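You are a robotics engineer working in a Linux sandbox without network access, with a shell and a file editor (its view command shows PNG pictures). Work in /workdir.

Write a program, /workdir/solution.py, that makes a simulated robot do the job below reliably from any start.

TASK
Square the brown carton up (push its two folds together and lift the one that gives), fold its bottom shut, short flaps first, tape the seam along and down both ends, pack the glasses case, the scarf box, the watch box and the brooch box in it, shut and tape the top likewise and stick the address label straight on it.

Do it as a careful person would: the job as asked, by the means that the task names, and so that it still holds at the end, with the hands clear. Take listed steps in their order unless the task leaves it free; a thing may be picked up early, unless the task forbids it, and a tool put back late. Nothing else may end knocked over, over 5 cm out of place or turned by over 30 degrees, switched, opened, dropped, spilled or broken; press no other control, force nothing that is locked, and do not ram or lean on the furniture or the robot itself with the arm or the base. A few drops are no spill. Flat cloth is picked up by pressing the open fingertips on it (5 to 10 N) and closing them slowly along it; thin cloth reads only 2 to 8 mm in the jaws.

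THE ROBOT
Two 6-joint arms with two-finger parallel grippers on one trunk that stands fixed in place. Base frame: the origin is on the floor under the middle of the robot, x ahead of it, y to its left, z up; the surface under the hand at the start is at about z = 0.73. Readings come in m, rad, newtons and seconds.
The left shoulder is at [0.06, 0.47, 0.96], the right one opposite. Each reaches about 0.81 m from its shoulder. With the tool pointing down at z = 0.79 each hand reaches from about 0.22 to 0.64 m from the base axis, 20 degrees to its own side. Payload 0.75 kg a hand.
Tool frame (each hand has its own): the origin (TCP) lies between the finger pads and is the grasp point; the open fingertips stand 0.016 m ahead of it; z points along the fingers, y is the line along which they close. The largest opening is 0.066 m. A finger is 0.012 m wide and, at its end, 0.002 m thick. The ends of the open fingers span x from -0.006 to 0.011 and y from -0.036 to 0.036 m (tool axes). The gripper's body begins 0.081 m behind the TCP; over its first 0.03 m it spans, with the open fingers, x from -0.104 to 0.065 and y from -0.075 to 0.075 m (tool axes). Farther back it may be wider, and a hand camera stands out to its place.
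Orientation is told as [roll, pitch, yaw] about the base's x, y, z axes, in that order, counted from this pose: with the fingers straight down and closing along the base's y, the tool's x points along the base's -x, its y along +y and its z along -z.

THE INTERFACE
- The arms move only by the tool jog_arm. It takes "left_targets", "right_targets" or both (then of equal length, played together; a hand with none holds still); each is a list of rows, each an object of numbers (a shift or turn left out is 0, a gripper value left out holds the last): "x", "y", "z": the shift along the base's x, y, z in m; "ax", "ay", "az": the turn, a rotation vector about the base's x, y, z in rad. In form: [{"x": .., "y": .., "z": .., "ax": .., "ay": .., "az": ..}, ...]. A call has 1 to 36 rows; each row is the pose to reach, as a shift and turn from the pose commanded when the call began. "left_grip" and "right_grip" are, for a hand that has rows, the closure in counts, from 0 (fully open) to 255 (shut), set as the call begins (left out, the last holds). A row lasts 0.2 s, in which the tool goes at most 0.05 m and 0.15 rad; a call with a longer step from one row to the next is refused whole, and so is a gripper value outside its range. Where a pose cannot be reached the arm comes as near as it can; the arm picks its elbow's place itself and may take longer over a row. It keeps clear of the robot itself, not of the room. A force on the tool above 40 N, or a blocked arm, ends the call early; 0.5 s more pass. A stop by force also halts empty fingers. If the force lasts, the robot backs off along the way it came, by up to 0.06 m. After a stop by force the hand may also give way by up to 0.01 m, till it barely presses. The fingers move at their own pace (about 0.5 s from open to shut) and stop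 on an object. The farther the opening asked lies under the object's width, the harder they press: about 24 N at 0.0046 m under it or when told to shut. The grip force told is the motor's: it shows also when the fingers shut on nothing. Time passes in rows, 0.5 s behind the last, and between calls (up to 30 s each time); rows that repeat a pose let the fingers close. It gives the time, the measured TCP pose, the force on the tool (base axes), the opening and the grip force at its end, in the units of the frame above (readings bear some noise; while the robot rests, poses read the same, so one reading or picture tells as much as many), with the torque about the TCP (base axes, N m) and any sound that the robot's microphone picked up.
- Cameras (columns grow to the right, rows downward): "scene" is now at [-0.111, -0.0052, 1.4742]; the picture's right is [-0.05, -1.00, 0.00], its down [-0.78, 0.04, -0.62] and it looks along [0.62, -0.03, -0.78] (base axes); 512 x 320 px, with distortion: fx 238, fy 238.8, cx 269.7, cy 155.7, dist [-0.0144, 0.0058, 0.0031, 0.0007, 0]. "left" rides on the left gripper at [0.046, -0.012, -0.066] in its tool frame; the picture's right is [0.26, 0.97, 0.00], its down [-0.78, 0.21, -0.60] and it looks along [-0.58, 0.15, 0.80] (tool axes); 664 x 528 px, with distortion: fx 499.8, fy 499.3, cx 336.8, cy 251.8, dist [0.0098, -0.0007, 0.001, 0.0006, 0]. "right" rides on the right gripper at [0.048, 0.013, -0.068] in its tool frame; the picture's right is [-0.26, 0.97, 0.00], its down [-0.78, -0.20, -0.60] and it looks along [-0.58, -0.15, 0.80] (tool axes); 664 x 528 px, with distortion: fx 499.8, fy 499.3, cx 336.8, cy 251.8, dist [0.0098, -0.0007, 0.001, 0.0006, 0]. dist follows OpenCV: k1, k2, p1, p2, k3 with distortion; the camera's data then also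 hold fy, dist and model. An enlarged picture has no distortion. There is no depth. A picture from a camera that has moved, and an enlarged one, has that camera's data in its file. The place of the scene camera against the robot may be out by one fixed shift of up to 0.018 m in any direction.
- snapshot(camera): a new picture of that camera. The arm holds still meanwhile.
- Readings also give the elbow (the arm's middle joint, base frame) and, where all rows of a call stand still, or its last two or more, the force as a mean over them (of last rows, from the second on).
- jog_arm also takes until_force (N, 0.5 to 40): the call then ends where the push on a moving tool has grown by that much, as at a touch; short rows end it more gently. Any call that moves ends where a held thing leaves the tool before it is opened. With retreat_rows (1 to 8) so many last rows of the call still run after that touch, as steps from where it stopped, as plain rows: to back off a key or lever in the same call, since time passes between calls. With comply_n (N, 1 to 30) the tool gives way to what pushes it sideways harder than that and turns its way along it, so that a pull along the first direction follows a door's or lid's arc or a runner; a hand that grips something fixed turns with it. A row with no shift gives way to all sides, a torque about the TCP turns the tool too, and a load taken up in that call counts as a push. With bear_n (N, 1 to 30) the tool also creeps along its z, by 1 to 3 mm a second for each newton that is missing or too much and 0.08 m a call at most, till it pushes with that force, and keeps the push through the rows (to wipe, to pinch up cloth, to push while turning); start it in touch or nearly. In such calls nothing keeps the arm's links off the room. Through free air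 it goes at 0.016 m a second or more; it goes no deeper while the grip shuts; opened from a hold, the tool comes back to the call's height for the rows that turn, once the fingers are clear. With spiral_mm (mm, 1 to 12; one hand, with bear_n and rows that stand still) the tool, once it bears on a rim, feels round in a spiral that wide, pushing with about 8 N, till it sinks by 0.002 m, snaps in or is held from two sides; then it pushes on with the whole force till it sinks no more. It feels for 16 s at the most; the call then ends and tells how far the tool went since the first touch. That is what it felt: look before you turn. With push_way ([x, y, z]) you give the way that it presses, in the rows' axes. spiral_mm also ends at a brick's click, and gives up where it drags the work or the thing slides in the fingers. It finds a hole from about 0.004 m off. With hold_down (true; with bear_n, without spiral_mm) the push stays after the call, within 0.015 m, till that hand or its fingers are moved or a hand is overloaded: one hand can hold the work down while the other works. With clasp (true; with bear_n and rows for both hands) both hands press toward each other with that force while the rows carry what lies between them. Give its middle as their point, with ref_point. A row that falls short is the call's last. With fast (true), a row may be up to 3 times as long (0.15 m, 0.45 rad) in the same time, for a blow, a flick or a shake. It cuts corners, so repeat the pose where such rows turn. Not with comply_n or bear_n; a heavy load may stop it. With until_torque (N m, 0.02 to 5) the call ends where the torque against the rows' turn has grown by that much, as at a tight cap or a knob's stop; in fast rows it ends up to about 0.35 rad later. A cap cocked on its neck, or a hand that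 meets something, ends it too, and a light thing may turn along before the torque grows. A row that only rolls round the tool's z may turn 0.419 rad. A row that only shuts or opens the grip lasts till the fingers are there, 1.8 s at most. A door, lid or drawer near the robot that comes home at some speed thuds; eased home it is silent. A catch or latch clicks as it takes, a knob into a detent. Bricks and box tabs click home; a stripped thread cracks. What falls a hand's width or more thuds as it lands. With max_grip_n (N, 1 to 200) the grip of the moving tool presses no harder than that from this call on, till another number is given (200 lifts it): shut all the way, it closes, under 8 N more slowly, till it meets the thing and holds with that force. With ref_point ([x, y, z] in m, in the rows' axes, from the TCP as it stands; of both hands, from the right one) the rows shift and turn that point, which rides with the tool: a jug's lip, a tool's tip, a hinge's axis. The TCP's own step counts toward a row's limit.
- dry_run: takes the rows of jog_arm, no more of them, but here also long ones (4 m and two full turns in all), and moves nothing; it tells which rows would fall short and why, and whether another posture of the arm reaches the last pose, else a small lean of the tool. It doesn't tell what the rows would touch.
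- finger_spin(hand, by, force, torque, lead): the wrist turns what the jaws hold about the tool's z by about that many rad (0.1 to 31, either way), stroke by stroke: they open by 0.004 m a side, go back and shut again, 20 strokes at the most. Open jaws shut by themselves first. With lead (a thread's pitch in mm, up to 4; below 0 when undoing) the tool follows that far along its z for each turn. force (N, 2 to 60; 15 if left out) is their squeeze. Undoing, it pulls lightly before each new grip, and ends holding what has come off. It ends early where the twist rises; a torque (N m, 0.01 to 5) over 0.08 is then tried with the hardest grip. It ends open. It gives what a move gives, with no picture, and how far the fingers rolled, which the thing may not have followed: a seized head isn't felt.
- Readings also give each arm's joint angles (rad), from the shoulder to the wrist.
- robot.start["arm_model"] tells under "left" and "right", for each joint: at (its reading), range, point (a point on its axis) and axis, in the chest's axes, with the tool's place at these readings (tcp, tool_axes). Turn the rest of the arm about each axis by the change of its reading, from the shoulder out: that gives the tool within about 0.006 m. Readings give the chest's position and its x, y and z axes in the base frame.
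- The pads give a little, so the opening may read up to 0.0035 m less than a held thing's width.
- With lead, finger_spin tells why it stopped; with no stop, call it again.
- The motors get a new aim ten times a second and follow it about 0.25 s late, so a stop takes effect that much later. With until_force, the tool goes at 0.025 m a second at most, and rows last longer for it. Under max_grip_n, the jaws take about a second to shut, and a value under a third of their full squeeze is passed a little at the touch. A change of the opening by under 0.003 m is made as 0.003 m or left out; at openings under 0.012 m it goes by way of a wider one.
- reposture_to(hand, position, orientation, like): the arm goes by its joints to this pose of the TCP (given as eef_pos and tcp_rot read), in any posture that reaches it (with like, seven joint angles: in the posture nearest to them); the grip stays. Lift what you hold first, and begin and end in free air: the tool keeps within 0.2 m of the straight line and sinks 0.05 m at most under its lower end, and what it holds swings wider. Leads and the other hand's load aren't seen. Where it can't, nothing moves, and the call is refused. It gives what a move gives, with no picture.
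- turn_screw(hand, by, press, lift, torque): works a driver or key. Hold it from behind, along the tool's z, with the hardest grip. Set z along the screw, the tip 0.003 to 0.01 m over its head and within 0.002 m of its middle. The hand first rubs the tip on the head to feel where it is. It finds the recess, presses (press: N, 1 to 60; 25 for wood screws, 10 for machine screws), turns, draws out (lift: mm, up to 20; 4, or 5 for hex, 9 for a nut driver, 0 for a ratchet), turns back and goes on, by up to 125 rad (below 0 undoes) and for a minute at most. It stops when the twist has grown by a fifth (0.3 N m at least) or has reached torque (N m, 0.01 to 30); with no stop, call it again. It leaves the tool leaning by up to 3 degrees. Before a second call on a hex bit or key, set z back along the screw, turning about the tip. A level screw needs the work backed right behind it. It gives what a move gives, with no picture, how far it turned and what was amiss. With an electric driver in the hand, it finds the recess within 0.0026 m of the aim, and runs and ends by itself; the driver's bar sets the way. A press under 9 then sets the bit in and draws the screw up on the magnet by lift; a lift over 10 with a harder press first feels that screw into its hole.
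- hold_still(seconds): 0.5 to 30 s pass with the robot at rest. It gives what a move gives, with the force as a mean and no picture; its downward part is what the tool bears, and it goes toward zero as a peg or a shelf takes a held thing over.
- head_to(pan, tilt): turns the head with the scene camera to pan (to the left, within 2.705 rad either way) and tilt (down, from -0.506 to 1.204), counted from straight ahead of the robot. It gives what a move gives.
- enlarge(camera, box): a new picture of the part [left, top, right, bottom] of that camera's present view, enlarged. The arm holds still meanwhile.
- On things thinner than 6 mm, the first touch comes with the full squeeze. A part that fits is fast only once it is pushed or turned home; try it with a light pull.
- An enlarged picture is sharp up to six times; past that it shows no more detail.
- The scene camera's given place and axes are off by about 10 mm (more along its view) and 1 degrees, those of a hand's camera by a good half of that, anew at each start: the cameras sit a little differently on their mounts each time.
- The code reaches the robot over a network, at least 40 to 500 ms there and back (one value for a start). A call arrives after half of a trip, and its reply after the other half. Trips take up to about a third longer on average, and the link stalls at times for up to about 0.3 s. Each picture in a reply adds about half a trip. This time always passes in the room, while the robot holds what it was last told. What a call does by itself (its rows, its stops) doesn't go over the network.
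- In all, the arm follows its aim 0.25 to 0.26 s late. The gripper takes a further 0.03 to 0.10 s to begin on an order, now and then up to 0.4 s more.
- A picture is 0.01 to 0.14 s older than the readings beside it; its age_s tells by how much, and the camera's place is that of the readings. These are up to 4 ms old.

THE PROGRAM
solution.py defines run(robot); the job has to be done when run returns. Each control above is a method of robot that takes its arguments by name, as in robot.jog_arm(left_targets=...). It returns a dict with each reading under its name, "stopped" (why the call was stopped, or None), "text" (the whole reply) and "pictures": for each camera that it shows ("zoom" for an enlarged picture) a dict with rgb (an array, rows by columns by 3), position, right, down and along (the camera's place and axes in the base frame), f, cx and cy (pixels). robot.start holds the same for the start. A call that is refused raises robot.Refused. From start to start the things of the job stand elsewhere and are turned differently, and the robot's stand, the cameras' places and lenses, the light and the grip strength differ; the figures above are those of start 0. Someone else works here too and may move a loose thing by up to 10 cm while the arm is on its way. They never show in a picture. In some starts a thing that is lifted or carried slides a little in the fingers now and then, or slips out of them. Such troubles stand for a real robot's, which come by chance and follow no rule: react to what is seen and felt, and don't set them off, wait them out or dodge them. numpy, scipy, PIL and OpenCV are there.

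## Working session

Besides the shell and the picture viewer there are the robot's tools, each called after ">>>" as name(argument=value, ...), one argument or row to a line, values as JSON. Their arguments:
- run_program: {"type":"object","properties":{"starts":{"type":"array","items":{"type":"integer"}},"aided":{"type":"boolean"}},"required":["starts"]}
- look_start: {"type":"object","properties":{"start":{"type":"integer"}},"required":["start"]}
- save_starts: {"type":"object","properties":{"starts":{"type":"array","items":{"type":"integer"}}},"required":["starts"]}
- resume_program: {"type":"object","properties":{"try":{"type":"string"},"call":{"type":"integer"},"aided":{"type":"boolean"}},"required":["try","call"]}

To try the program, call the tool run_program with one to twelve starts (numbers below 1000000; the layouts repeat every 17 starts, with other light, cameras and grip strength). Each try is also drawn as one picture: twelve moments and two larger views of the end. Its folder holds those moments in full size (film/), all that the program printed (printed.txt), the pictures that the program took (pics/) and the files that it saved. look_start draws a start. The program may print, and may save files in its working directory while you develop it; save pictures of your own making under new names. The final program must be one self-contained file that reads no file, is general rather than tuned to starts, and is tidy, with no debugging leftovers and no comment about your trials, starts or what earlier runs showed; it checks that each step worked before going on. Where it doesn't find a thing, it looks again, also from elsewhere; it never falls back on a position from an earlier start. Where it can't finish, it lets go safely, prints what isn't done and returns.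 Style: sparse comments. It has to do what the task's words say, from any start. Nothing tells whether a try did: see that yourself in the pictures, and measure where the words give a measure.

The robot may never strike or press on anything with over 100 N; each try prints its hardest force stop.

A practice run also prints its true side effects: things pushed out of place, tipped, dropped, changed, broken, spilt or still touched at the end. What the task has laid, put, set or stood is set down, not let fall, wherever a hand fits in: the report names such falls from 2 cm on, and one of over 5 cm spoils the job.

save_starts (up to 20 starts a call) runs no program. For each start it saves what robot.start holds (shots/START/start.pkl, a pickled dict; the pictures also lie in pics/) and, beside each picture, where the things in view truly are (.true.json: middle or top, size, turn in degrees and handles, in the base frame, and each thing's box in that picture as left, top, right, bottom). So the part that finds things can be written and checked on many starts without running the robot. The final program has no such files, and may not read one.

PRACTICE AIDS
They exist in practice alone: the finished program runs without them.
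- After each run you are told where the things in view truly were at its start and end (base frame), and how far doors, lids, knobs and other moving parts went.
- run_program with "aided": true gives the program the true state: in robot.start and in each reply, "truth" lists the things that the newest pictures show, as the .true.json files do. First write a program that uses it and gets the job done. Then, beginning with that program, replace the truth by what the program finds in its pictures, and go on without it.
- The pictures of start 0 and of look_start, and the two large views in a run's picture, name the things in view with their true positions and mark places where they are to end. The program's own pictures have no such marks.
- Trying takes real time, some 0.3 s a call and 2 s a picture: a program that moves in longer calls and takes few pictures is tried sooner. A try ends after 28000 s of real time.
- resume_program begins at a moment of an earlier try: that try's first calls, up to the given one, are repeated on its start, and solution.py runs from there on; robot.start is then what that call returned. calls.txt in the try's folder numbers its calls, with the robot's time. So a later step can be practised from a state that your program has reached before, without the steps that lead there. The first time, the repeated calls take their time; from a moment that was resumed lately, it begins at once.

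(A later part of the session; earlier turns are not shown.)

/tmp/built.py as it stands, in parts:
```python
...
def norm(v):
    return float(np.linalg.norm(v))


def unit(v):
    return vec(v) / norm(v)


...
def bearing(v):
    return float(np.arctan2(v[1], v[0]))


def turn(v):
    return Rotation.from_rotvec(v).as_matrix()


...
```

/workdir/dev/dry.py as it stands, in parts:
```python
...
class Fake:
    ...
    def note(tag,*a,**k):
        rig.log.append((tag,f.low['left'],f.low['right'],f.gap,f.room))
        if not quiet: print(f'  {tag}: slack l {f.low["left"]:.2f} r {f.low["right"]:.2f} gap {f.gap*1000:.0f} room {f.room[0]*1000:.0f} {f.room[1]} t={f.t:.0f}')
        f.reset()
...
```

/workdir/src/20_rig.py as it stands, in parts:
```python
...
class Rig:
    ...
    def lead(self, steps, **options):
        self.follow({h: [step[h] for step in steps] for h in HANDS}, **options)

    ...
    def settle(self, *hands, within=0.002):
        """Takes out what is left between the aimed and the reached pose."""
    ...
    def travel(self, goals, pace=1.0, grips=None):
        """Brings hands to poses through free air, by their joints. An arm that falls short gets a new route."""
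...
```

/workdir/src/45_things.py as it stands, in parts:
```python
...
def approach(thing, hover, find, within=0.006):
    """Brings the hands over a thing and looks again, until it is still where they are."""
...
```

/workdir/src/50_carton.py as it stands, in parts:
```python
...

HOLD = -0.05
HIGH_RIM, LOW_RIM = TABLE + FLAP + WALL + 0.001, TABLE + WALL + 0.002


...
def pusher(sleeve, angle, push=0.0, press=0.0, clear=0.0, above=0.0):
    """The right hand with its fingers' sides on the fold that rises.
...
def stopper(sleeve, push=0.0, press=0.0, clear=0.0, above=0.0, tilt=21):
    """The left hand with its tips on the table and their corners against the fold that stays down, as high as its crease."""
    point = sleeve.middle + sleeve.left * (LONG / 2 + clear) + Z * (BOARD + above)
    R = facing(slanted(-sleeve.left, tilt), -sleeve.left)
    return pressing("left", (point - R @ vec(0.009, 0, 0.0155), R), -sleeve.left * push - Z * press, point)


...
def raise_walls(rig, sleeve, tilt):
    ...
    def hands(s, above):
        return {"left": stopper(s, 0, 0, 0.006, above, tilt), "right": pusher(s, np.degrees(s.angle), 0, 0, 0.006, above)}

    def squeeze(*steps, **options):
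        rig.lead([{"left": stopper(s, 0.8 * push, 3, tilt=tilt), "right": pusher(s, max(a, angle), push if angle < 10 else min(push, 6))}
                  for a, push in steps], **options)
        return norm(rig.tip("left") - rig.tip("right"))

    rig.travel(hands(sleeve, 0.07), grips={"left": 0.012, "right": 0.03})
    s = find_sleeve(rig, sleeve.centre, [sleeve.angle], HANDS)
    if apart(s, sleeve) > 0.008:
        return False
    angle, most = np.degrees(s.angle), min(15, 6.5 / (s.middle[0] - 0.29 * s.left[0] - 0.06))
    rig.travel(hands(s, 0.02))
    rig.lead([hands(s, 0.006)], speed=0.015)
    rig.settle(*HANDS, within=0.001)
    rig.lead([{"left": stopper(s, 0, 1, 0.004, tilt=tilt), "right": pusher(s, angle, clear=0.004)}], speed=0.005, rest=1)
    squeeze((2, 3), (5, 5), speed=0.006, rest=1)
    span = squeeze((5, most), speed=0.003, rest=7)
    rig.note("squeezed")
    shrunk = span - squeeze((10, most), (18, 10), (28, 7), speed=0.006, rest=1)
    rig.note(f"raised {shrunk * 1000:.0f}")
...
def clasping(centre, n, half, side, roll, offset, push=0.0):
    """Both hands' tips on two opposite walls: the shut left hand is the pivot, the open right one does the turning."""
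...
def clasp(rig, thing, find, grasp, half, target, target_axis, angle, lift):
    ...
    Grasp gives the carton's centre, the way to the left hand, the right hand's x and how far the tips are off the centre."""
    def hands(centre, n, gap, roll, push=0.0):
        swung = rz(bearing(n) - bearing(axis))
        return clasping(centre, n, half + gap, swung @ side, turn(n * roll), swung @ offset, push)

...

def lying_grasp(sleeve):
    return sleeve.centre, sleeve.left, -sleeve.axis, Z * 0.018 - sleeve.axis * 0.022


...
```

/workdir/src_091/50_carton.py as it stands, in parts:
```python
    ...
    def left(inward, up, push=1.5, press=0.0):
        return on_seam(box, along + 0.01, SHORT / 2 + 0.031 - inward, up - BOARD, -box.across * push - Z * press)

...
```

```bash
cd /workdir && python - <<'E'
p='src/50_carton.py'; s=open(p).read()
s=s.replace('''    def squeeze(*steps, **options):
        rig.lead([{"left": stopper(s, 0.8 * push, 3, tilt=tilt), "right": pusher(s, max(a, angle), push if angle < 10 else min(push, 6))}
                  for a, push in steps], **options)
''','''    def pushing(a, push):
        return {"left": stopper(s, 0.8 * push, 3, tilt=tilt), "right": pusher(s, max(a, angle), push if angle < 10 else min(push, 6))}

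    def squeeze(*steps, **options):
        rig.lead([pushing(*step) for step in steps], **options)
''')
s=s.replace('''    angle, most = np.degrees(s.angle), min(15, 6.5 / (s.middle[0] - 0.29 * s.left[0] - 0.06))
''','''    angle = np.degrees(s.angle)
    most = 15 * min(1, MOST_LAG / max(norm(pushing(5, 15)[h][0] - pushing(5, 0)[h][0]) for h in HANDS))
''')
s=s.replace('''HOLD = -0.05
''','''HOLD = -0.05
MOST_LAG = 0.072  # an arm much farther behind its command counts as blocked
''')
a=s.index('    def hands(centre, n, gap, roll, push=0.0):'); b=s.index('def lying_grasp')
s=s[:a]+'''    def hands(thing, centre, n, gap, roll=0.0, push=0.0):
        _, axis, side, offset = grasp(thing)
        swung = rz(bearing(n) - bearing(axis))
        return clasping(centre, n, half + gap, swung @ side, turn(n * roll), swung @ offset, push)

    def hover(thing):
        middle, axis = grasp(thing)[:2]
        rig.travel(hands(thing, middle + Z * 0.04, axis, 0.03), grips={"left": 0, "right": 0.06})

    thing, push, top = approach(thing, hover, find), 6, vec(target[0], target[1], lift)
    middle, axis = grasp(thing)[:2]
    rig.lead([hands(thing, middle, axis, 0.012)], speed=0.02)
    rig.settle(*HANDS)
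    rig.lead([hands(thing, middle, axis, 0, 0, push)], speed=0.008, rest=1)
    rig.note("clasped")
    steps = [hands(thing, middle + Z * 0.03, axis, 0, 0, push)]
    for t in np.linspace(0, 1, 1 + int(abs(angle) / rad(10)))[1:]:
        s = min(1, 0.3 + 0.7 * abs(angle) * t / rad(30))
        steps.append(hands(thing, middle + (top - middle) * s, unit(axis + (target_axis - axis) * min(1, 2 * t)), 0, angle * t, push))
    rig.lead(steps, speed=0.02, swing=0.1, rest=1)
    rig.note("turned")
    rig.lead([hands(thing, target, target_axis, 0, angle, push)], speed=0.012, rest=1)
    rig.note("down")
    rig.lead([hands(thing, target, target_axis, 0.012, angle)], speed=0.01)
    rig.lead([hands(thing, target + Z * 0.04, target_axis, 0.05, angle)])


'''+s[b:]
open(p,'w').write(s)
E
cat src/45_things.py
```

```text
# The things of the job

LONG, SHORT, WALL, FLAP, BOARD = 0.24, 0.17, 0.101, 0.085, 0.0035
SIZES = {"glasses case": (0.145, 0.05, 0.036), "scarf box": (0.125, 0.052, 0.03),
         "watch box": (0.066, 0.054, 0.04), "brooch box": (0.05, 0.05, 0.028), "address label": (0.114, 0.076, 0.075)}
ITEMS = list(SIZES)[:4]
CARTON = "carton", "flaps"
FLAT, SQUARE = rad(2), rad(90)
CORNERS = vec([(a, b, c) for a in (-1, 1) for b in (-1, 1) for c in (-1, 1)])
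RING = vec([heading(a) for a in np.arange(24) * np.pi / 12])


def rounded(half, radius):
    return np.vstack([CORNERS * (half - radius * cut) for cut in (*(1 - np.eye(3)), *(0.3 + 0.7 * np.eye(3)))])


class Sleeve:
    """The carton lying on its front wall: that wall's middle, the bearing of its left fold and how far it is opened."""

    name = "carton"

    def __init__(self, middle, yaw, angle):
        self.middle, self.yaw, self.angle = vec(middle[0], middle[1], TABLE), yaw, angle
        self.left, self.axis = heading(yaw), heading(yaw - np.pi / 2)
        self.rise = SHORT * (Z * np.sin(angle) - self.left * np.cos(angle))
        self.centre = self.middle + self.rise / 2 + Z * BOARD

    def parts(self):
        low = [self.middle + self.left * s * (LONG / 2 + BOARD * np.sin(self.angle)) for s in (-1, 1)]
        return [prism(low + [p + self.rise + Z * 2 * BOARD for p in low], *[self.axis * s * (WALL / 2 + FLAP) for s in (-1, 1)])]

    def blocks(self):
        half = (LONG + abs(self.rise @ self.left)) / 2 + BOARD
        return dict.fromkeys(CARTON, block(self.centre, self.yaw, half, WALL / 2 + FLAP, TABLE + self.rise[2] + 2 * BOARD))

    def skin(self):
        """Points on its end walls and along its upper ridge."""
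        return vec([self.middle + self.left * a * LONG / 2 + self.rise * t + self.axis * s * (WALL / 2 + FLAP) + Z * BOARD
                    for s in np.linspace(-1, 1, 10) for a, t in [(a, t) for a in (-1, 1) for t in (0, 0.2, 0.4, 0.7, 1)] + [(0, 0), (0, 1)]])


class Box:
    """The carton standing with an end up: middle, bearing of its long side and height of its rim.

    Its flaps, ahead, left, behind and right, are bent inward by so many degrees."""

    name = "carton"

    def __init__(self, middle, yaw, rim, flaps=(0, 0, 0, 0)):
        self.middle, self.yaw, self.rim, self.flaps = vec(middle[0], middle[1], 0), yaw, rim, vec(flaps)
        self.along, self.across = heading(yaw), heading(yaw + np.pi / 2)

    def at(self, along, across, up=0.0):
        return self.middle + self.along * along + self.across * across + Z * (self.rim + up)

    def near_yaw(self, yaw):
        halves = int(round((yaw - self.yaw) / np.pi))
        return Box(self.middle, self.yaw + halves * np.pi, self.rim, np.roll(self.flaps, 2 * halves))

    def bent(self, short, long):
        return Box(self.middle, self.yaw, self.rim, (short, long, short, long))

    def folded(self, angles):
        return Box(self.middle, self.yaw, self.rim, [angles.get(k, a) for k, a in enumerate(self.flaps)])

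    def parts(self):
        parts = [slab(self.middle, self.yaw, LONG + 2 * BOARD, SHORT + 2 * BOARD, TABLE, self.rim)]
        for k, a in enumerate(rad(self.flaps)):
            out, side = heading(self.yaw + k * np.pi / 2), heading(self.yaw + (k + 1) * np.pi / 2)
            depth, width = ((LONG, SHORT), (SHORT, LONG))[k % 2]
            hinge = self.at(0, 0, 0.004 * (k % 2 - 1)) + out * depth / 2
            edge = prism([hinge + side * s * (width / 2 - 0.002) for s in (-1, 1)], 0, BOARD * (out * np.cos(a) + Z * np.sin(a)))
            parts.append(prism(edge, 0, FLAP * (Z * np.cos(a) - out * np.sin(a))))
        return parts

    def blocks(self):
        a = rad(self.flaps)
        tops, out = FLAP * np.cos(np.clip(a, -1, np.pi / 2)) + 0.005, FLAP * np.sin(np.clip(-a, 0, 1)) + 0.005
        return {"carton": block(self.middle, self.yaw, LONG / 2 + out[::2].max(), SHORT / 2 + 0.005, self.rim + tops.max()),
                "flaps": block(self.middle, self.yaw, LONG / 2 + 0.005, SHORT / 2 + out[1::2].max(), self.rim + tops[1::2].max())}


class Item:
    """A thing that lies on the table with its long side along yaw; for the label, on its feeder."""

    def __init__(self, name, middle, yaw, size=None):
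        self.name, self.middle, self.yaw, self.size = name, vec(middle[0], middle[1], TABLE), yaw, size or SIZES[name]
        self.length, self.width, self.height = self.size
        self.period = np.pi / 2 if self.length == self.width else np.pi

    def moved(self, middle, yaw):
        return Item(self.name, middle, yaw, self.size)

    def skin(self):
        spots = vec([(u * self.length / 2, v * self.width / 2, 0.01) for u in np.linspace(-1, 1, 9) for v in (-1, 0, 1)])
        return self.middle + spots @ rz(self.yaw).T

    def parts(self, grow=0.0):
        half = vec(self.length, self.width, self.height * (self.name in ITEMS)) / 2 + grow
        points = rounded(half, 0.012) if self.name == "glasses case" else CORNERS * half
        return [self.middle + Z * (self.height - half[2] + grow) + points @ rz(self.yaw).T]

    def block(self, grow=0.0):
        return block(self.middle, self.yaw, self.length / 2 + grow, self.width / 2 + grow, TABLE + self.height + grow)

    def blocks(self):
        if self.name in ITEMS:
            return {self.name: self.block()}
        return {self.name: self.block(0.004), "feeder": block(self.middle + heading(self.yaw) * 0.026, self.yaw, 0.06, 0.06, TABLE + self.height)}


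# The tape gun's axes: u from handle to roller, v toward the roll, w along the roller; its origin is in the roller.

ROLLER = 0.0125
GUN_ROLL = prism(vec(-0.106, 0.061, 0) + 0.052 * RING, Z * 0.0245, -Z * 0.0245)
GUN_ROLLER = prism(ROLLER * RING[::2], Z * 0.024, -Z * 0.024)
GUN_STRIP = np.vstack([GUN_ROLLER, prism([(-0.105, 0.009, 0)], Z * 0.024, -Z * 0.024)])
GUN_HUB = vec(-0.106, 0.061, 0.024) + 0.0365 * RING
GUN_CORE = vec(-0.106, 0.061, 0.024) + 0.046 * RING
GUN_HANDLE = vec(-0.231, 0.037, 0) + rounded(vec(0.064, 0.011, 0.016), 0.004)


class Gun:
    """The tape gun lying on its side plate or, flipped, with that plate up."""

    name, flipped = "tape gun", False

    def __init__(self, middle, yaw, flipped=False):
        self.middle, self.yaw, self.flipped = vec(middle[0], middle[1], TABLE + 0.029 - 0.003 * flipped), yaw, flipped

    def at(self, points):
        return self.middle + (points - vec(-0.17, 0.045, 0)) @ (rz(self.yaw) @ rx(np.pi * self.flipped)).T

    def parts(self, *which):
        return [self.at(p) for p in which or (GUN_ROLL, GUN_HANDLE)]

    def blocks(self):
        return {name: block(self.at(vec(u, v, 0)), self.yaw + a * (-1) ** self.flipped, du, dv, TABLE + top) for name, u, v, a, du, dv, top in
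                (("roll", -0.106, 0.061, 0, 0.053, 0.036, 0.058), ("roll's sides", -0.106, 0.061, 0, 0.036, 0.053, 0.058),
                 ("nose", -0.03, 0.022, -0.5, 0.05, 0.022, 0.058), ("handle", -0.231, 0.037, 0, 0.064, 0.012, 0.046))}


def carton_evidence(rig, view):
    return evidence(rig, view, ["carton"], ["table", "white"])


def spot_sleeve(rig, view, angles, demand=(0.84, 0.3)):
    """Fits the lying carton, flat or beginning at these angles, and takes the best fit."""
    def build(x):
        return Sleeve(x, x[2], max(x[3], FLAT) if angle > FLAT else FLAT)

    found, best, score = carton_evidence(rig, view), None, demand[0]
    for angle in angles:
        for p in patches(view, found, TABLE + SHORT / 2 * np.sin(angle), 0.015)[:1]:
            sleeve = build(fit([(view, found, lambda x: build(x).parts())],
                               (p[0], p[1] + SHORT / 2 * np.cos(angle), np.pi / 2, angle), (0.02, 0.02, 0.25, 0.25), 26))
            match, seen = edge_match(view, found, sleeve.parts())
            if match > score and seen > demand[1]:
                best, score = sleeve, match + 0.01
        if score > 0.975:
            break
    return best


def spot_box(rig, view, guess, free, demand=(0.84, 0.3)):
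    """Fits the carton's place and the free flaps, first near the guess and then farther off."""
    def build(x):
        flaps = guess.flaps.copy()
        flaps[free] = x[3:]
        return Box(x, x[2], guess.rim, flaps)

    def shape(x):
        return build(x).parts()

    found, x = carton_evidence(rig, view), np.r_[guess.middle[:2], guess.yaw, guess.flaps[free]]
    for reach in (0.008, 0.03, 0.008):
        x = fit([(view, found, shape)], x, np.r_[reach, reach, reach * 6, np.full(len(free), 8)], 18 + 2 * len(free), stay=8)
        if min(edge_match(view, found, shape(x)) - vec(demand)) > 0:
            return build(x)
    return None


def item_evidence(rig, view, name):
    """The item's colour, with the print on it filled in. The standing carton may hide some of it."""
    if name in ITEMS:
        found = evidence(rig, view, [name], ["table", "carton", "white"]) - 0.3 * evidence(rig, view, set(ITEMS) - {name}, [])
        box = rig.things.get("carton")
        if isinstance(box, Box) and ((np.vstack(box.parts()) - view.place) @ view.axes[:, 2]).min() > 0.02:
            found[(outline(view, box.parts()) > 0) & (found < 0)] = 0
    else:
        bright = tint(view.rgb)[..., 2] > rig.table_tint[view.name][2] - 0.25
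        found = np.where((evidence(rig, view, ["white"]) > 0) & bright, 1, -1).astype(np.float32)
    size = 2 * int(0.004 * view.focal[0] / (view.place[2] - TABLE)) + 3
    own = (found > 0.3).astype(np.uint8)
    return np.where(cv2.morphologyEx(own, cv2.MORPH_CLOSE, np.ones((size, size), np.uint8)) > own, np.float32(1), found)


def fit_item(view, found, guess, reach=0.005, stay=0.0):
    """The item, how well it fits and how much of it is seen, and by how much its size seems off."""
    def shape(x):
        return guess.moved(x, x[2]).parts(x[3])

    x = fit([(view, found, shape)], (*guess.middle[:2], guess.yaw, 0), (reach, reach, 24 * reach, 0.001), stay=stay)
    return guess.moved(x, x[2]), likeness(view, found, shape(x)), abs(x[3]) * (1 if guess.name in ITEMS else 0.45)


def spot_item(rig, view, name):
    """Finds the best fit among the patches of the item's colour; failing a good one, also for the item on its side."""
    found, (length, width, height) = item_evidence(rig, view, name), SIZES[name]
    best, score = None, 0.8
    for size in [(length, width, height), (length, height, width)][:1 + (name in ITEMS)]:
        for p in patches(view, found, TABLE + size[2] * (0.7 if name in ITEMS else 1), length * width * 0.3)[:6]:
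            guess = max((Item(name, p, a, size) for a in np.arange(-8, 8) * np.pi / 16),
                        key=lambda i: (found * outline(view, i.parts())).sum())
            item, (alike, seen), misfit = fit_item(view, found, guess)
            middle = outline(view, [slab(item.middle, item.yaw, 0.02, 0.02, TABLE + size[2], TABLE + size[2])]) > 0
            solid = name != "glasses case" or (middle.any() and found[middle].mean() > 0.7)
            if solid and seen > 0.6 and misfit < 0.003 and alike - 20 * misfit > score:
                best, score = item.moved(item.middle, wrap(item.yaw, np.pi)), alike - 20 * misfit
        if score > 0.91:
            break
        score += 0.03
    return best


def spot_gun(rig, view, guess=None):
    """Fits the gun where it is guessed, or with its hub and handle on two red patches."""
    layers = [(view, evidence(rig, view, ["red", "tape"]), lambda x: Gun(x, x[2]).parts()),
              (view, evidence(rig, view, ["red"]), lambda x: Gun(x, x[2]).parts(GUN_HUB, GUN_HANDLE))]
    reds = patches(view, layers[1][1], TABLE + 0.045, 0.001)[:4]
    starts = [(*(a + b)[:2] / 2, bearing(a - b) - 0.19) for a in reds for b in reds if 0.08 < norm(a - b) < 0.17]
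    for start in ([(*guess.middle[:2], guess.yaw)] if guess else []) + starts:
        x = fit(layers, start, (0.006, 0.006, 0.06))
        if min(min(likeness(v, found, shape(x)) - vec(0.8, 0.3)) for v, found, shape in layers) > 0:
            return Gun(x, x[2])
    return None


def spot_flipped_gun(rig, view):
    """The grey plate hides most of the hub, so the search begins at the handle."""
    def worth(x):
        return sum((found * outline(view, shape(x))).sum() for _, found, shape in layers)

    red = cv2.morphologyEx(evidence(rig, view, ["red"], ["table", "carton", "tape"]), cv2.MORPH_CLOSE, np.ones((5, 5), np.uint8))
    layers = [(view, evidence(rig, view, ["red", "tape"], ["table"]), lambda x: Gun(x, x[2], True).parts()),
              (view, red, lambda x: Gun(x, x[2], True).parts(GUN_HUB * (1, 1, -1), GUN_HANDLE))]
    starts = [np.r_[(p + heading(a) * 0.07)[:2], a] for p in patches(view, red, TABLE + 0.03, 0.0012)[:4] for a in np.arange(32) * np.pi / 16]
    for start in sorted(starts, key=worth)[:-4:-1]:
        x = fit(layers, start, (0.008, 0.008, 0.1))
        scores = [likeness(view, red, Gun(x, x[2], True).parts(part)) for part in (GUN_HANDLE, GUN_HUB * (1, 1, -1))]
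        print("flipped", x, vec(scores).ravel())  #dev
        if (vec(scores) > ((0.85, 0.4), (0.6, 0.08))).all():
            return Gun(x, x[2], True)
    return None


def spot_clutter(rig, view, known):
    """Blocks round whatever else is on the table. What reaches the back in the picture is upright, and stands on its near edge."""
    rest = 1 - cv2.dilate(outline(view, known), np.ones((7, 7), np.uint8))
    bare = evidence(rig, view, ["table", "carton"]) > 0.2
    grid = plane(vec(rig.edge + 0.02, -0.56, TABLE + 0.008), X * 0.004, Y * 0.004, 145, 280)
    taken = (view.sample(grid, (rest * ~bare).astype(np.uint8)) > 0) & view.sees(grid)
    taken = cv2.morphologyEx(taken.astype(np.uint8), cv2.MORPH_OPEN, np.ones((3, 3), np.uint8))
    blocks = {}
    for k, contour in enumerate(cv2.findContours(taken, cv2.RETR_EXTERNAL, cv2.CHAIN_APPROX_NONE)[0]):
        rows = contour[:, 0, 1]
        tall = rows.max() == len(taken) - 1
        if tall:
            foot = contour[rows < rows.min() + 22]
            contour = np.vstack([foot, foot + np.int32((0, 30))])
        (col, row), (width, depth), angle = cv2.minAreaRect(contour)
        if width * depth > 60:
            blocks[f"clutter {k}"] = block(grid[0, 0] + 0.004 * vec(row, col, 0), -rad(angle), depth * 0.002, width * 0.002,
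                                           TABLE + (0.26 if tall else 0.028))
    return blocks


def keep(rig, thing):
    rig.blocks.update(thing.blocks())
    rig.things[thing.name] = thing
    return thing


def find_carton(rig, spot, point, times, free):
    """A carton that is out of square or half hidden fits less well, so each further look asks a little less."""
    demands = itertools.chain([(0.84, 0.3), (0.81, 0.3) if free else (0.74, 0.18), (0.78, 0.3)], itertools.repeat((0.74, 0.25)))
    return keep(rig, rig.search("carton", lambda view: spot(view, next(demands)), point, times, free))


def find_sleeve(rig, point, angles, free=()):
    return find_carton(rig, lambda view, demand: spot_sleeve(rig, view, angles, demand), point, 2.6, free)


def find_box(rig, guess, flaps=(), free=()):
    return find_carton(rig, lambda view, demand: spot_box(rig, view, guess, list(flaps), demand), guess.at(0, 0, -0.03), 2.4, free)


def find_item(rig, name, point=vec(0.43, 0.13, TABLE), free=()):
    rough = rig.search(name, lambda view: spot_item(rig, view, name), point, 3, free)
    return keep(rig, spot_item(rig, rig.zoom(rough.middle + Z * rough.height, 6), name) or rough)


def find_gun(rig, point=vec(0.45, -0.55, TABLE), free=()):
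    return keep(rig, rig.search("tape gun", lambda view: spot_gun(rig, view), point, 3.2, free))


def review_items(rig):
    """Brings the places of the items that still lie on the table up to date, as far as they are in view."""
    view = rig.zoom(vec(0.45, 0.1, TABLE), 2.8)
    for name in set(ITEMS) & set(rig.things):
        keep(rig, spot_item(rig, view, name) or rig.things[name])


def apart(a, b):
    """How far a thing's outline has moved."""
    return norm(a.middle - b.middle) + 0.08 * abs(wrap(a.yaw - b.yaw, np.pi))


def approach(thing, hover, find, within=0.006):
    """Brings the hands over a thing and looks again, until it is still where they are."""
    hover(thing)
    for _ in range(4):
        before, thing = thing, find(thing)
        hover(thing)
        if apart(before, thing) < within:
            return thing
    raise Failed("the thing does not stay where it is seen")


def take_stock(rig):
    """Calibrates the arms and cameras, and finds everything on the table."""
    views, spots = [], None
    for shift in (0, 0.12):
        views += survey(rig, shift)
        spots = calibrate(rig, views)
        if spots is not None:
            break
    else:
        raise Failed("the cameras do not agree on what they see")
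    rig.table_tint = {name: table_tint([v for v in views if v.name == name]) for name in rig.askew}
    view = rig.zoom(vec(0.45, -0.02, TABLE), 1.7)
    rig.contrast = card_contrast(rig, view)
    rig.edge = table_edge(rig, view)
    sleeve = find_sleeve(rig, vec(0.43, -0.22, TABLE), (FLAT, SQUARE), HANDS)
    things = [rig.search(name, lambda v: spot_item(rig, v, name), vec(0.45 if name in ITEMS else 0.68, 0.13, TABLE), 2.8, HANDS)
              for name in SIZES]
    logo = block(sleeve.middle - sleeve.left * SHORT, sleeve.yaw, 0.075, 0.03, TABLE + 0.0135)
    level(rig, views + [view], spots, [logo] + [t.block() for t in things])
    things = [keep(rig, t) for t in things] + [find_sleeve(rig, sleeve.centre, (FLAT, SQUARE), HANDS), find_gun(rig, free=HANDS)]
    feeder = rig.blocks["feeder"]
    known = [p for t in things for p in t.parts()] + things[-1].parts(GUN_STRIP) + [slab(feeder, feeder[2], 0.125, 0.125, TABLE, feeder[5])]
    rig.blocks.update(spot_clutter(rig, view, known))
    rig.blocks["back"] = block((rig.edge + 1.68, 0), 0, 1, 3, 2)
    del rig.blocks["unseen"]
```

```bash
cd /workdir && cat src/60_tape.py
```

```text
# Taping

GUN_GRIP, GUN_TAIL, GUN_MIDDLE = vec((-0.2, 0.037, -0.0115), (-0.24, 0.037, 0), (-0.12, 0.05, 0))
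GUN_WEIGHT, GUN_IN_HAND = 3.0, (ry(rad(-42)) @ DOWN @ rz(np.pi)).T @ rx(rad(-8.5))
GUN_EDGE = np.linspace((-0.17, 0.0465, 0.019), (-0.226, 0.0485, 0.019), 100)
GUN_BALLS = vec((0, 0, 0, 0.03), (-0.05, 0.02, 0, 0.03), (-0.106, 0.061, 0, 0.06), (-0.2, 0.037, 0, 0.022), (-0.28, 0.037, 0, 0.022))
UPRIGHT, STEEP = 86, 75
END, TOP, DEPTH = LONG / 2 + BOARD + ROLLER, BOARD + ROLLER, 0.058


def hold_gun(rig, origin, axes):
    rig.gun = origin, axes
    rig.load["right"] = [np.c_[origin + GUN_BALLS[:, :3] @ axes.T, GUN_BALLS[:, 3]]]
    rig.weight["right"] = GUN_WEIGHT, origin + axes @ GUN_MIDDLE


def slipped(hold, droop=0.0, aside=0.0, rock=0.0):
    """The gun's origin and axes in the hand after it has turned about the grip and slid."""
    origin, axes = hold
    turned = axes @ turn(vec(0, droop, rock))
    return origin + axes @ (GUN_GRIP + Z * aside) - turned @ GUN_GRIP, turned


def spot_rock(view, pose):
    """The handle rocks between the jaws. The hand's own camera sees its edge, and so by how much the nose is up."""
    steps = cv2.Sobel(cv2.GaussianBlur(np.sqrt(view.rgb.astype(np.float32)), (0, 0), 1.5), cv2.CV_32F, 1, 0)
    rocks, sides = [a.ravel() for a in np.meshgrid(rad(np.arange(-10, 12, 0.25)), np.arange(-0.006, 0.006, 0.0001))]
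    edges = (GUN_EDGE - GUN_GRIP) @ rz(-rocks) + sides[:, None, None] * Y
    worth = view.sample(pose[0] + edges @ (pose[1] @ GUN_IN_HAND).T, np.minimum(np.linalg.norm(steps, axis=2), 4)).mean(1)
    spot_rock.last = worth.max(), sides[worth.argmax()], view.pixel(pose[0] + edges[worth.argmax()] @ (pose[1] @ GUN_IN_HAND).T)  #dev
    return rocks[worth > worth.max() - 0.1].mean() if worth.max() > 2 else None


def gun_arc(gun, grip, angles, skew):
    """The hand on the gun's handle while this is raised about the nose, and then lifted off."""
    nose = gun.at(X * 0.005) * (1, 1, 0) + Z * TABLE
    points = [nose + turn(heading(gun.yaw + np.pi / 2) * rad(a)) @ (gun.at(grip) - nose) for a in angles]
    return [(p, rz(gun.yaw + rad(skew) + np.pi) @ DOWN) for p in points + [points[-1] + Z * 0.04]]


def gun_way(gun):
    return roomiest("right", [gun_arc(gun, GUN_GRIP, (0, 7, 15, 25, 35, 45), skew) for skew in (0, -4, 4, -8, 8)], 0.12)


def handy(gun):
    return not gun.flipped and min(slack("right", pose) for pose in gun_way(gun)) > -0.02


def homeward(gun, home):
    """Ways to raise the gun by its tail until it hangs, and to lay it down at home. The leaning hand decides to which side."""
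    options = []
    for pull, skew in itertools.product((0, 0.5, 1), (0, 180)):
        up = gun_arc(gun, GUN_TAIL, range(0, 76, 15), skew)
        up = [tip_at(p + (up[0][0] - p) * (pull, pull, 0) - Z * 0.004, R) for p, R in up]
        down = [tip_at(p - Z * 0.002, turn(heading(home.yaw - np.pi / 2) * rad(lean)) @ R) for (p, R), lean in
                zip(gun_arc(home, GUN_TAIL, range(0, 76, 15), skew + 180 * gun.flipped), (0, 0, 0, 10, 20, 32, 32))]
        options.append((up, down[::-1]))
    return max(options, key=lambda ways: min(0.15, *[slack("right", pose) for pose in ways[0] + ways[1]]))


def grasp_handle(rig, pose):
    rig.line("right", (pose[0] + Z * 0.035, pose[1]), speed=0.02)
    rig.settle("right")
    rig.line("right", pose, speed=0.01)
    if abs(rig.grip("right", 0, rest=6, max_grip_n=12) - 0.021) > 0.006:
        raise Failed("the jaws are not on the handle")


def bring_gun_home(rig, gun):
    up, down = homeward(gun, rig.home)
    grasp_handle(rig, up[0])
    rig.weight["right"] = GUN_WEIGHT, np.zeros(3)
    rig.line("right", *up[1:], speed=0.012)
    rig.load["right"] = [vec((0, 0, 0.13, 0.08), (0, 0, 0.22, 0.05))]
    rig.note("hanging")
    rig.go("right", down[0], pace=0.5)
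    rig.note("hanging")
    rig.load["right"], rig.weight["right"] = (), (GUN_WEIGHT / 2, np.zeros(3))
    rig.line("right", *down[1:], speed=0.01, rest=1)
    rig.weight["right"] = 0.0, np.zeros(3)
    rig.grip("right", 0.05, max_grip_n=200)
    rig.shift("right", Z * 0.08, speed=0.02)
    keep(rig, rig.home)


def fetch_gun(rig):
    """In a light grip the gun's nose stays down as the handle is raised, until the handle rests against the gripper's body."""
    def hover(gun):
        p, R = gun_way(gun)[0] if handy(gun) or not rig.home else homeward(gun, rig.home)[0][0]
        rig.go("right", (p + Z * 0.09, R), grip=0.055)

    def find(gun):
        return keep(rig, rig.search("tape gun", lambda view: spot_gun(rig, view, gun) or spot_flipped_gun(rig, view), gun.middle, 3.2, ["right"]))

    def take(way):
        grasp_handle(rig, way[0])
        rig.weight["right"] = GUN_WEIGHT / 2, np.zeros(3)
        rig.line("right", *way[1:-1], (way[-2][0] + Z * 0.008, way[-2][1]), speed=0.012)
        rig.grip("right", 0, rest=6, max_grip_n=200)
        hold_gun(rig, *slipped((GUN_IN_HAND @ -GUN_GRIP, GUN_IN_HAND), aside=0.009))
        rig.line("right", way[-1], speed=0.02)
        if not holding(rig, "right"):
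            raise Failed("the tape gun has left the hand")

    for _ in range(5):
        gun = approach(rig.things["tape gun"], hover, find)
        rig.home = rig.home or gun
        try:
            if handy(gun):
                return take(gun_way(gun))
            bring_gun_home(rig, gun)
        except Failed as trouble:
            print("Taking the tape gun again:", trouble)
            rig.gun = None
            rig.withdraw("right")
    raise Failed("the tape gun cannot be taken")


def put_gun_back(rig):
    """Sets the sunken nose down first and lays the handle down round it."""
    way = gun_way(keep(rig, rig.home))[::-1]
    rig.go("right", way[0], pace=0.6)
    rig.line("right", way[1], speed=0.01)
    rig.weight["right"] = 0.0, np.zeros(3)
    rig.line("right", *way[2:], speed=0.01, rest=1, max_grip_n=12)
    rig.grip("right", 0.05, max_grip_n=200)
    rig.load["right"], rig.gun = (), None
    rig.shift("right", Z * 0.08, speed=0.02)


def beside_seam(box, up=0.0, press=0.0):
    """The open left hand with both fingertips on the left flap, out of the gun's way."""
    way = unit(box.along * 0.3 - box.across)
    point = box.at(-0.005, 0.062, BOARD + 0.004 + up)
    return pressing("left", tip_at(point, facing(slanted(way, 50), way)), -Z * press, point)


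class Taping:
    """Rolls tape up the far end, along the seam and down the near end. The left hand holds the flaps until the tape does."""

    def __init__(self, rig, astride):
        self.rig, self.box, self.astride = rig, rig.things["carton"].near_yaw(0), astride
        self.aside, self.force, self.rock, self.lean = 0.0, 1.0, 0.0, 0.0

    def pose(self, along, up, pitch=STEEP, ahead=0.0, press=0.0):
        """The roller on the seam's line and the gun's nose down by pitch."""
        box = self.box
        push = (box.along * ahead - Z * press) * self.force
        gun = facing(self.lean * Z - box.across, box.along * np.cos(rad(pitch)) - Z * np.sin(rad(pitch)))
        origin, axes = slipped(self.rig.gun, rock=self.rock)
        point, R = box.at(along, self.aside, up), gun @ axes.T
        return pressing("right", (point - R @ origin, R), push, point)

    def roll(self, *steps, speed=0.006, **options):
        self.rig.line("right", *[self.pose(*s) for s in steps], speed=speed, swing=0.06, **options)

    def where(self):
        p, R = self.rig.pose("right")
        return (p + R @ slipped(self.rig.gun, rock=self.rock)[0] - self.box.at(0, 0)) @ rz(self.box.yaw)

    def see_gun(self, spread):
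        """Fits how the gun sits in the hand. Neither the tape on the carton nor the roll's card core tells anything."""
        def shape(x, parts=(GUN_ROLL, GUN_HANDLE, GUN_STRIP)):
            origin, axes = slipped(rig.gun, *x, self.rock)
            return [p + (origin + part @ axes.T) @ R.T for part in parts]

        rig, box = self.rig, self.box
        if not holding(rig, "right"):
            raise Failed("the tape gun has left the hand")
        p, R = rig.pose("right")
        view = rig.zoom(shape((0, 0))[0].mean(0), 3.6)
        strip = outline(view, [slab(box.middle, box.yaw, LONG + 0.012, 0.052, box.rim - 0.05, box.rim + BOARD)])
        found = evidence(rig, view, ["red", "tape"]) - strip * evidence(rig, view, ["tape"], [])
        for reach in (1, 3):
            x = fit([(view, found, shape)], np.zeros(2), vec(spread) * reach, stay=60)
            match, seen = edge_match(view, found * (1 - outline(view, shape(x, [GUN_CORE]))), shape(x, [GUN_ROLL]))
            print(f"   hold {np.degrees(x[0]):.1f} {x[1] * 1000:.1f} match {match:.2f} {seen:.2f}", end="")  #dev
            if match > 0.72 and seen > 0.15 and abs(x).max() < 0.3:
                hold_gun(rig, *slipped(rig.gun, *x))
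                return True
        return False

    def look(self):
        """The gun hides the carton's far end, so only a shift across the seam is believed."""
        with contextlib.suppress(Failed):
            box = find_box(self.rig, self.box)
            self.box = keep(self.rig, Box(box.at((self.box.middle - box.middle) @ box.along, 0), box.yaw, box.rim, box.flaps))
        self.see_gun((0.025, 0.0003))
        gshow(self)

    def see_rock(self):
        """Tells whether the gun has rocked since the last look."""
        before, seen = self.rock, spot_rock(self.rig.look("right"), self.rig.pose("right"))
        self.rock = before if seen is None else seen
        print(f"   r {np.degrees(self.rock):.1f}/{spot_rock.last[0]:.1f}", end="")  #dev
        return abs(self.rock - before) > rad(1.5)

    def arrive(self):
        for along in (0.12, 0.09, 0.06):
            self.rig.go("right", self.pose(along, 0.09), pace=0.6)
            self.see_rock()
            if self.see_gun((0.06, 0.007)):
                gshow(self, "arrived")
                return
        raise Failed("the tape gun is not seen in the hand")

    def come_to(self, *steps):
        """Brings the roller through free air to a place just off the carton."""
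        self.roll(*steps, speed=0.012, rest=1)
        self.see_rock()
        self.roll(steps[-1])
        self.rig.settle("right")
        gshow(self, "pre")

    def correct(self, error):
        """The roller is so far, in the carton's axes, from where it was thought to be."""
        origin, axes = self.rig.gun
        hold_gun(self.rig, origin + rz(self.box.yaw) @ error @ self.rig.pose("right")[1], axes)

    def bear(self, along, up, pitch, ahead, press):
        """Presses the roller on the carton, and learns from where it comes to rest how far it is from the hand."""
        out, sunk = unit((-ahead, 0, press)), 0.0
        for _ in range(10):
            self.roll((along, up, pitch, ahead, press), rest=1)
            rocked = self.see_rock()
            miss = np.clip((self.where() - (along, 0, up)) @ out, -0.005, 0.01)
            self.correct(-out * miss)
            sunk -= miss
            print(f"   give {miss * 1000:.1f}", end="")  #dev
            if sunk > 0.022:
                break
            if abs(miss) < 0.002 and not rocked:
                return
            if rocked and ahead > 0:
                self.roll((along - 0.002, self.where()[2], pitch), (along - 0.002, up, pitch))
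        raise Failed("the roller does not come to bear on the carton")

    def bear_on_line(self, along, up=TOP, pitch=STEEP, ahead=0, press=5):
        """The roller is eased and set right if it has run off the seam's line."""
        self.bear(along, up, pitch, ahead, press)
        self.look()
        if abs(self.where()[1] - self.aside) > 0.004:
            self.roll((along, up, pitch), (along - 0.003 * np.sign(ahead), up + 0.003 * np.sign(press), pitch), rest=1)
            self.rig.settle("right")
            self.roll((along, up, pitch))
            self.bear(along, up, pitch, ahead, press)
            gshow(self, "righted")

    def far_end(self):
        self.come_to((END + 0.018, 0.04, UPRIGHT), (END + 0.018, -DEPTH, UPRIGHT))
        self.bear_on_line(END, -DEPTH, UPRIGHT, -3.5, 0)
        self.bear(END, -0.032, UPRIGHT - 2, -3.5, 0)
        self.roll((END, -0.004, UPRIGHT - 4, -3.5), speed=0.005, rest=1)
        gshow(self, "up")
        self.roll((END + 0.004, 0.002), (END, TOP + 0.018), speed=0.01)

    def make_way(self):
        rig, box = self.rig, self.box
        if self.astride:
            rig.line("left", on_seam(box, HOLD), on_seam(box, HOLD - 0.01, 0.02, 0.03), on_seam(box, HOLD - 0.03, 0.1, 0.05), speed=0.02)
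        elif norm(rig.aim["left"][0] - beside_seam(box)[0]) < 0.1:
            rig.line("left", (rig.pose("left")[0] + Z * 0.03, rig.pose("left")[1]), speed=0.015)
        self.astride = False
        rig.go("left", beside_seam(box, 0.04), grip=FULL)
        rig.settle("left")
        rig.line("left", beside_seam(box), beside_seam(box, 0, 9), speed=0.01)

    def seam(self):
        """Tells whether it got to the end."""
        stops, rips = (0.105, 0.075, 0.03, -0.02, -0.075, -0.125), self.rig.rips
        self.come_to((stops[0], TOP + 0.018))
        for here, there in zip(stops, stops[1:]):
            self.bear_on_line(here)
            if self.astride and there < 0:
                if self.rig.rips == rips:
                    self.roll((here, TOP), (here, TOP + 0.08))
                    return False
                self.make_way()
            self.roll((there, TOP, STEEP, 0, 5))
        return True

    def near_end(self):
        """The jaws bear the push best if the gun lies as flat as the robot's platform allows, and leans against the gripper."""
        pitch = 20 if self.box.rim > LOW_RIM else 33
        self.roll((-END + 0.004, TOP - 0.002, STEEP, 0, 2), (-END - 0.016, 0.014))
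        self.rig.settle("right")
        self.look()
        mark(self.rig, "off")
        self.lean = 0.15
        self.come_to((-END - 0.022, 0.012, pitch), (-END - 0.022, -0.01, pitch))
        self.correct(X * 0.005)
        for depth in (0.01, 0.034, DEPTH):
            self.bear(-END, -depth, pitch, 3.1, 0)
            gshow(self, "wall")
        self.roll((-END - 0.015, -DEPTH + 0.005, pitch), (-END - 0.03, 0.02, pitch), (-END - 0.035, 0.06, 45), speed=0.012)

    def strip(self, far, top, near):
        self.rock, self.lean = 0.0, 0.0
        self.arrive()
        if far:
            self.far_end()
        if top and not self.seam():
            return
        if near and not top:
            self.come_to((0.05, 0.06), (-0.09, 0.06), (-0.09, TOP + 0.018))
            self.bear_on_line(-0.09)
        if near:
            self.near_end()
        else:
            self.rig.shift("right", Z * 0.08, speed=0.012)


def taped(view, middles, across):
    """Which of these spots on a wall show tape: it is redder or, where it shines, brighter than the card on either side."""
    def colour(offsets):
        spots = vec([[m + Z * a + across * b for a in (-0.004, 0, 0.004) for b in offsets] for m in middles])
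        return np.log(np.median(view.sample(spots), 1) + 4.0)

    strip = colour(np.linspace(-0.012, 0.012, 6))
    contrast = np.min([np.linalg.norm(strip - colour(s * vec(0.036, 0.04, 0.044)), axis=1) for s in (-1, 1)], 0)
    print("   cells", contrast.round(2))  #dev
    return contrast > 0.1


def seam_taped(rig, box):
    """Which stretches of the seam, from the near end on, show tape."""
    spots = [box.at(a, b, BOARD) for a in np.linspace(-0.108, 0.108, 10) for b in (-0.012, -0.006, 0.006, 0.012)]
    view = rig.zoom(box.at(-0.02, 0), 3.2)
    shares = view.sample(vec(spots).reshape(10, 4, 3), evidence(rig, view, ["tape"], ["carton", "table"])).mean(1)
    print("   cells", shares.round(1))  #dev
    return shares > 0.2


def end_taped(rig, box, end):
    """The far end is out of the scene camera's view, so the right hand goes and looks."""
    spots = [box.at(end * (LONG / 2 + BOARD), 0, -depth) for depth in (0.01, 0.03, 0.049)]
    if end < 0:
        view = rig.zoom(spots[1], 4)
    else:
        view = rig.peer("right", spots[1], [box.at(*at) for at in ((0.21, 0, 0.12), (0.19, -0.03, 0.14), (0.19, -0.08, 0.13),
                                                                    (0.19, -0.12, 0.1), (0.17, -0.1, 0.12), (0.16, -0.07, 0.14))])
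    if view: rig.walls = getattr(rig, "walls", []) + [view.sample(plane(box.at(end * (LONG / 2 + BOARD), .07, .015), -Z * .0005, -box.across * .0005, 200, 280))]; cv2.imwrite("walls.png", np.hstack(rig.walls)[..., ::-1])  #dev
    return taped(view, spots, box.across) if view else np.ones(3, bool)


def tape_seam(rig, astride):
    """Lays a strip, and more tape wherever a bare spot shows."""
    taping, far, top, near = Taping(rig, astride), *np.zeros((3, 3), bool)
    for taping.aside, taping.force in ((0.002, 1), (0.004, 1.15), (-0.004, 1.2), (0.008, 1.25)):
        if not taping.astride:
            taping.make_way()
        fetch_gun(rig)
        taping.box = find_box(rig, taping.box)
        mark(rig, "gun")
        taping.strip(not far.all(), not top.all(), not near.all())
        put_gun_back(rig)
        box = taping.box = find_box(rig, taping.box)
        far = far if far.all() else end_taped(rig, box, 1)
        top, near = seam_taped(rig, box) & (not taping.astride), end_taped(rig, box, -1)
        if far.all() and top.all() and near.all():
            break
    if not (far[:2].all() and top.all() and near[:2].all()):
        raise Failed("the tape does not cover the seam and both ends")
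    rig.line("left", beside_seam(box), beside_seam(box, 0.05))
    rig.home = None
```

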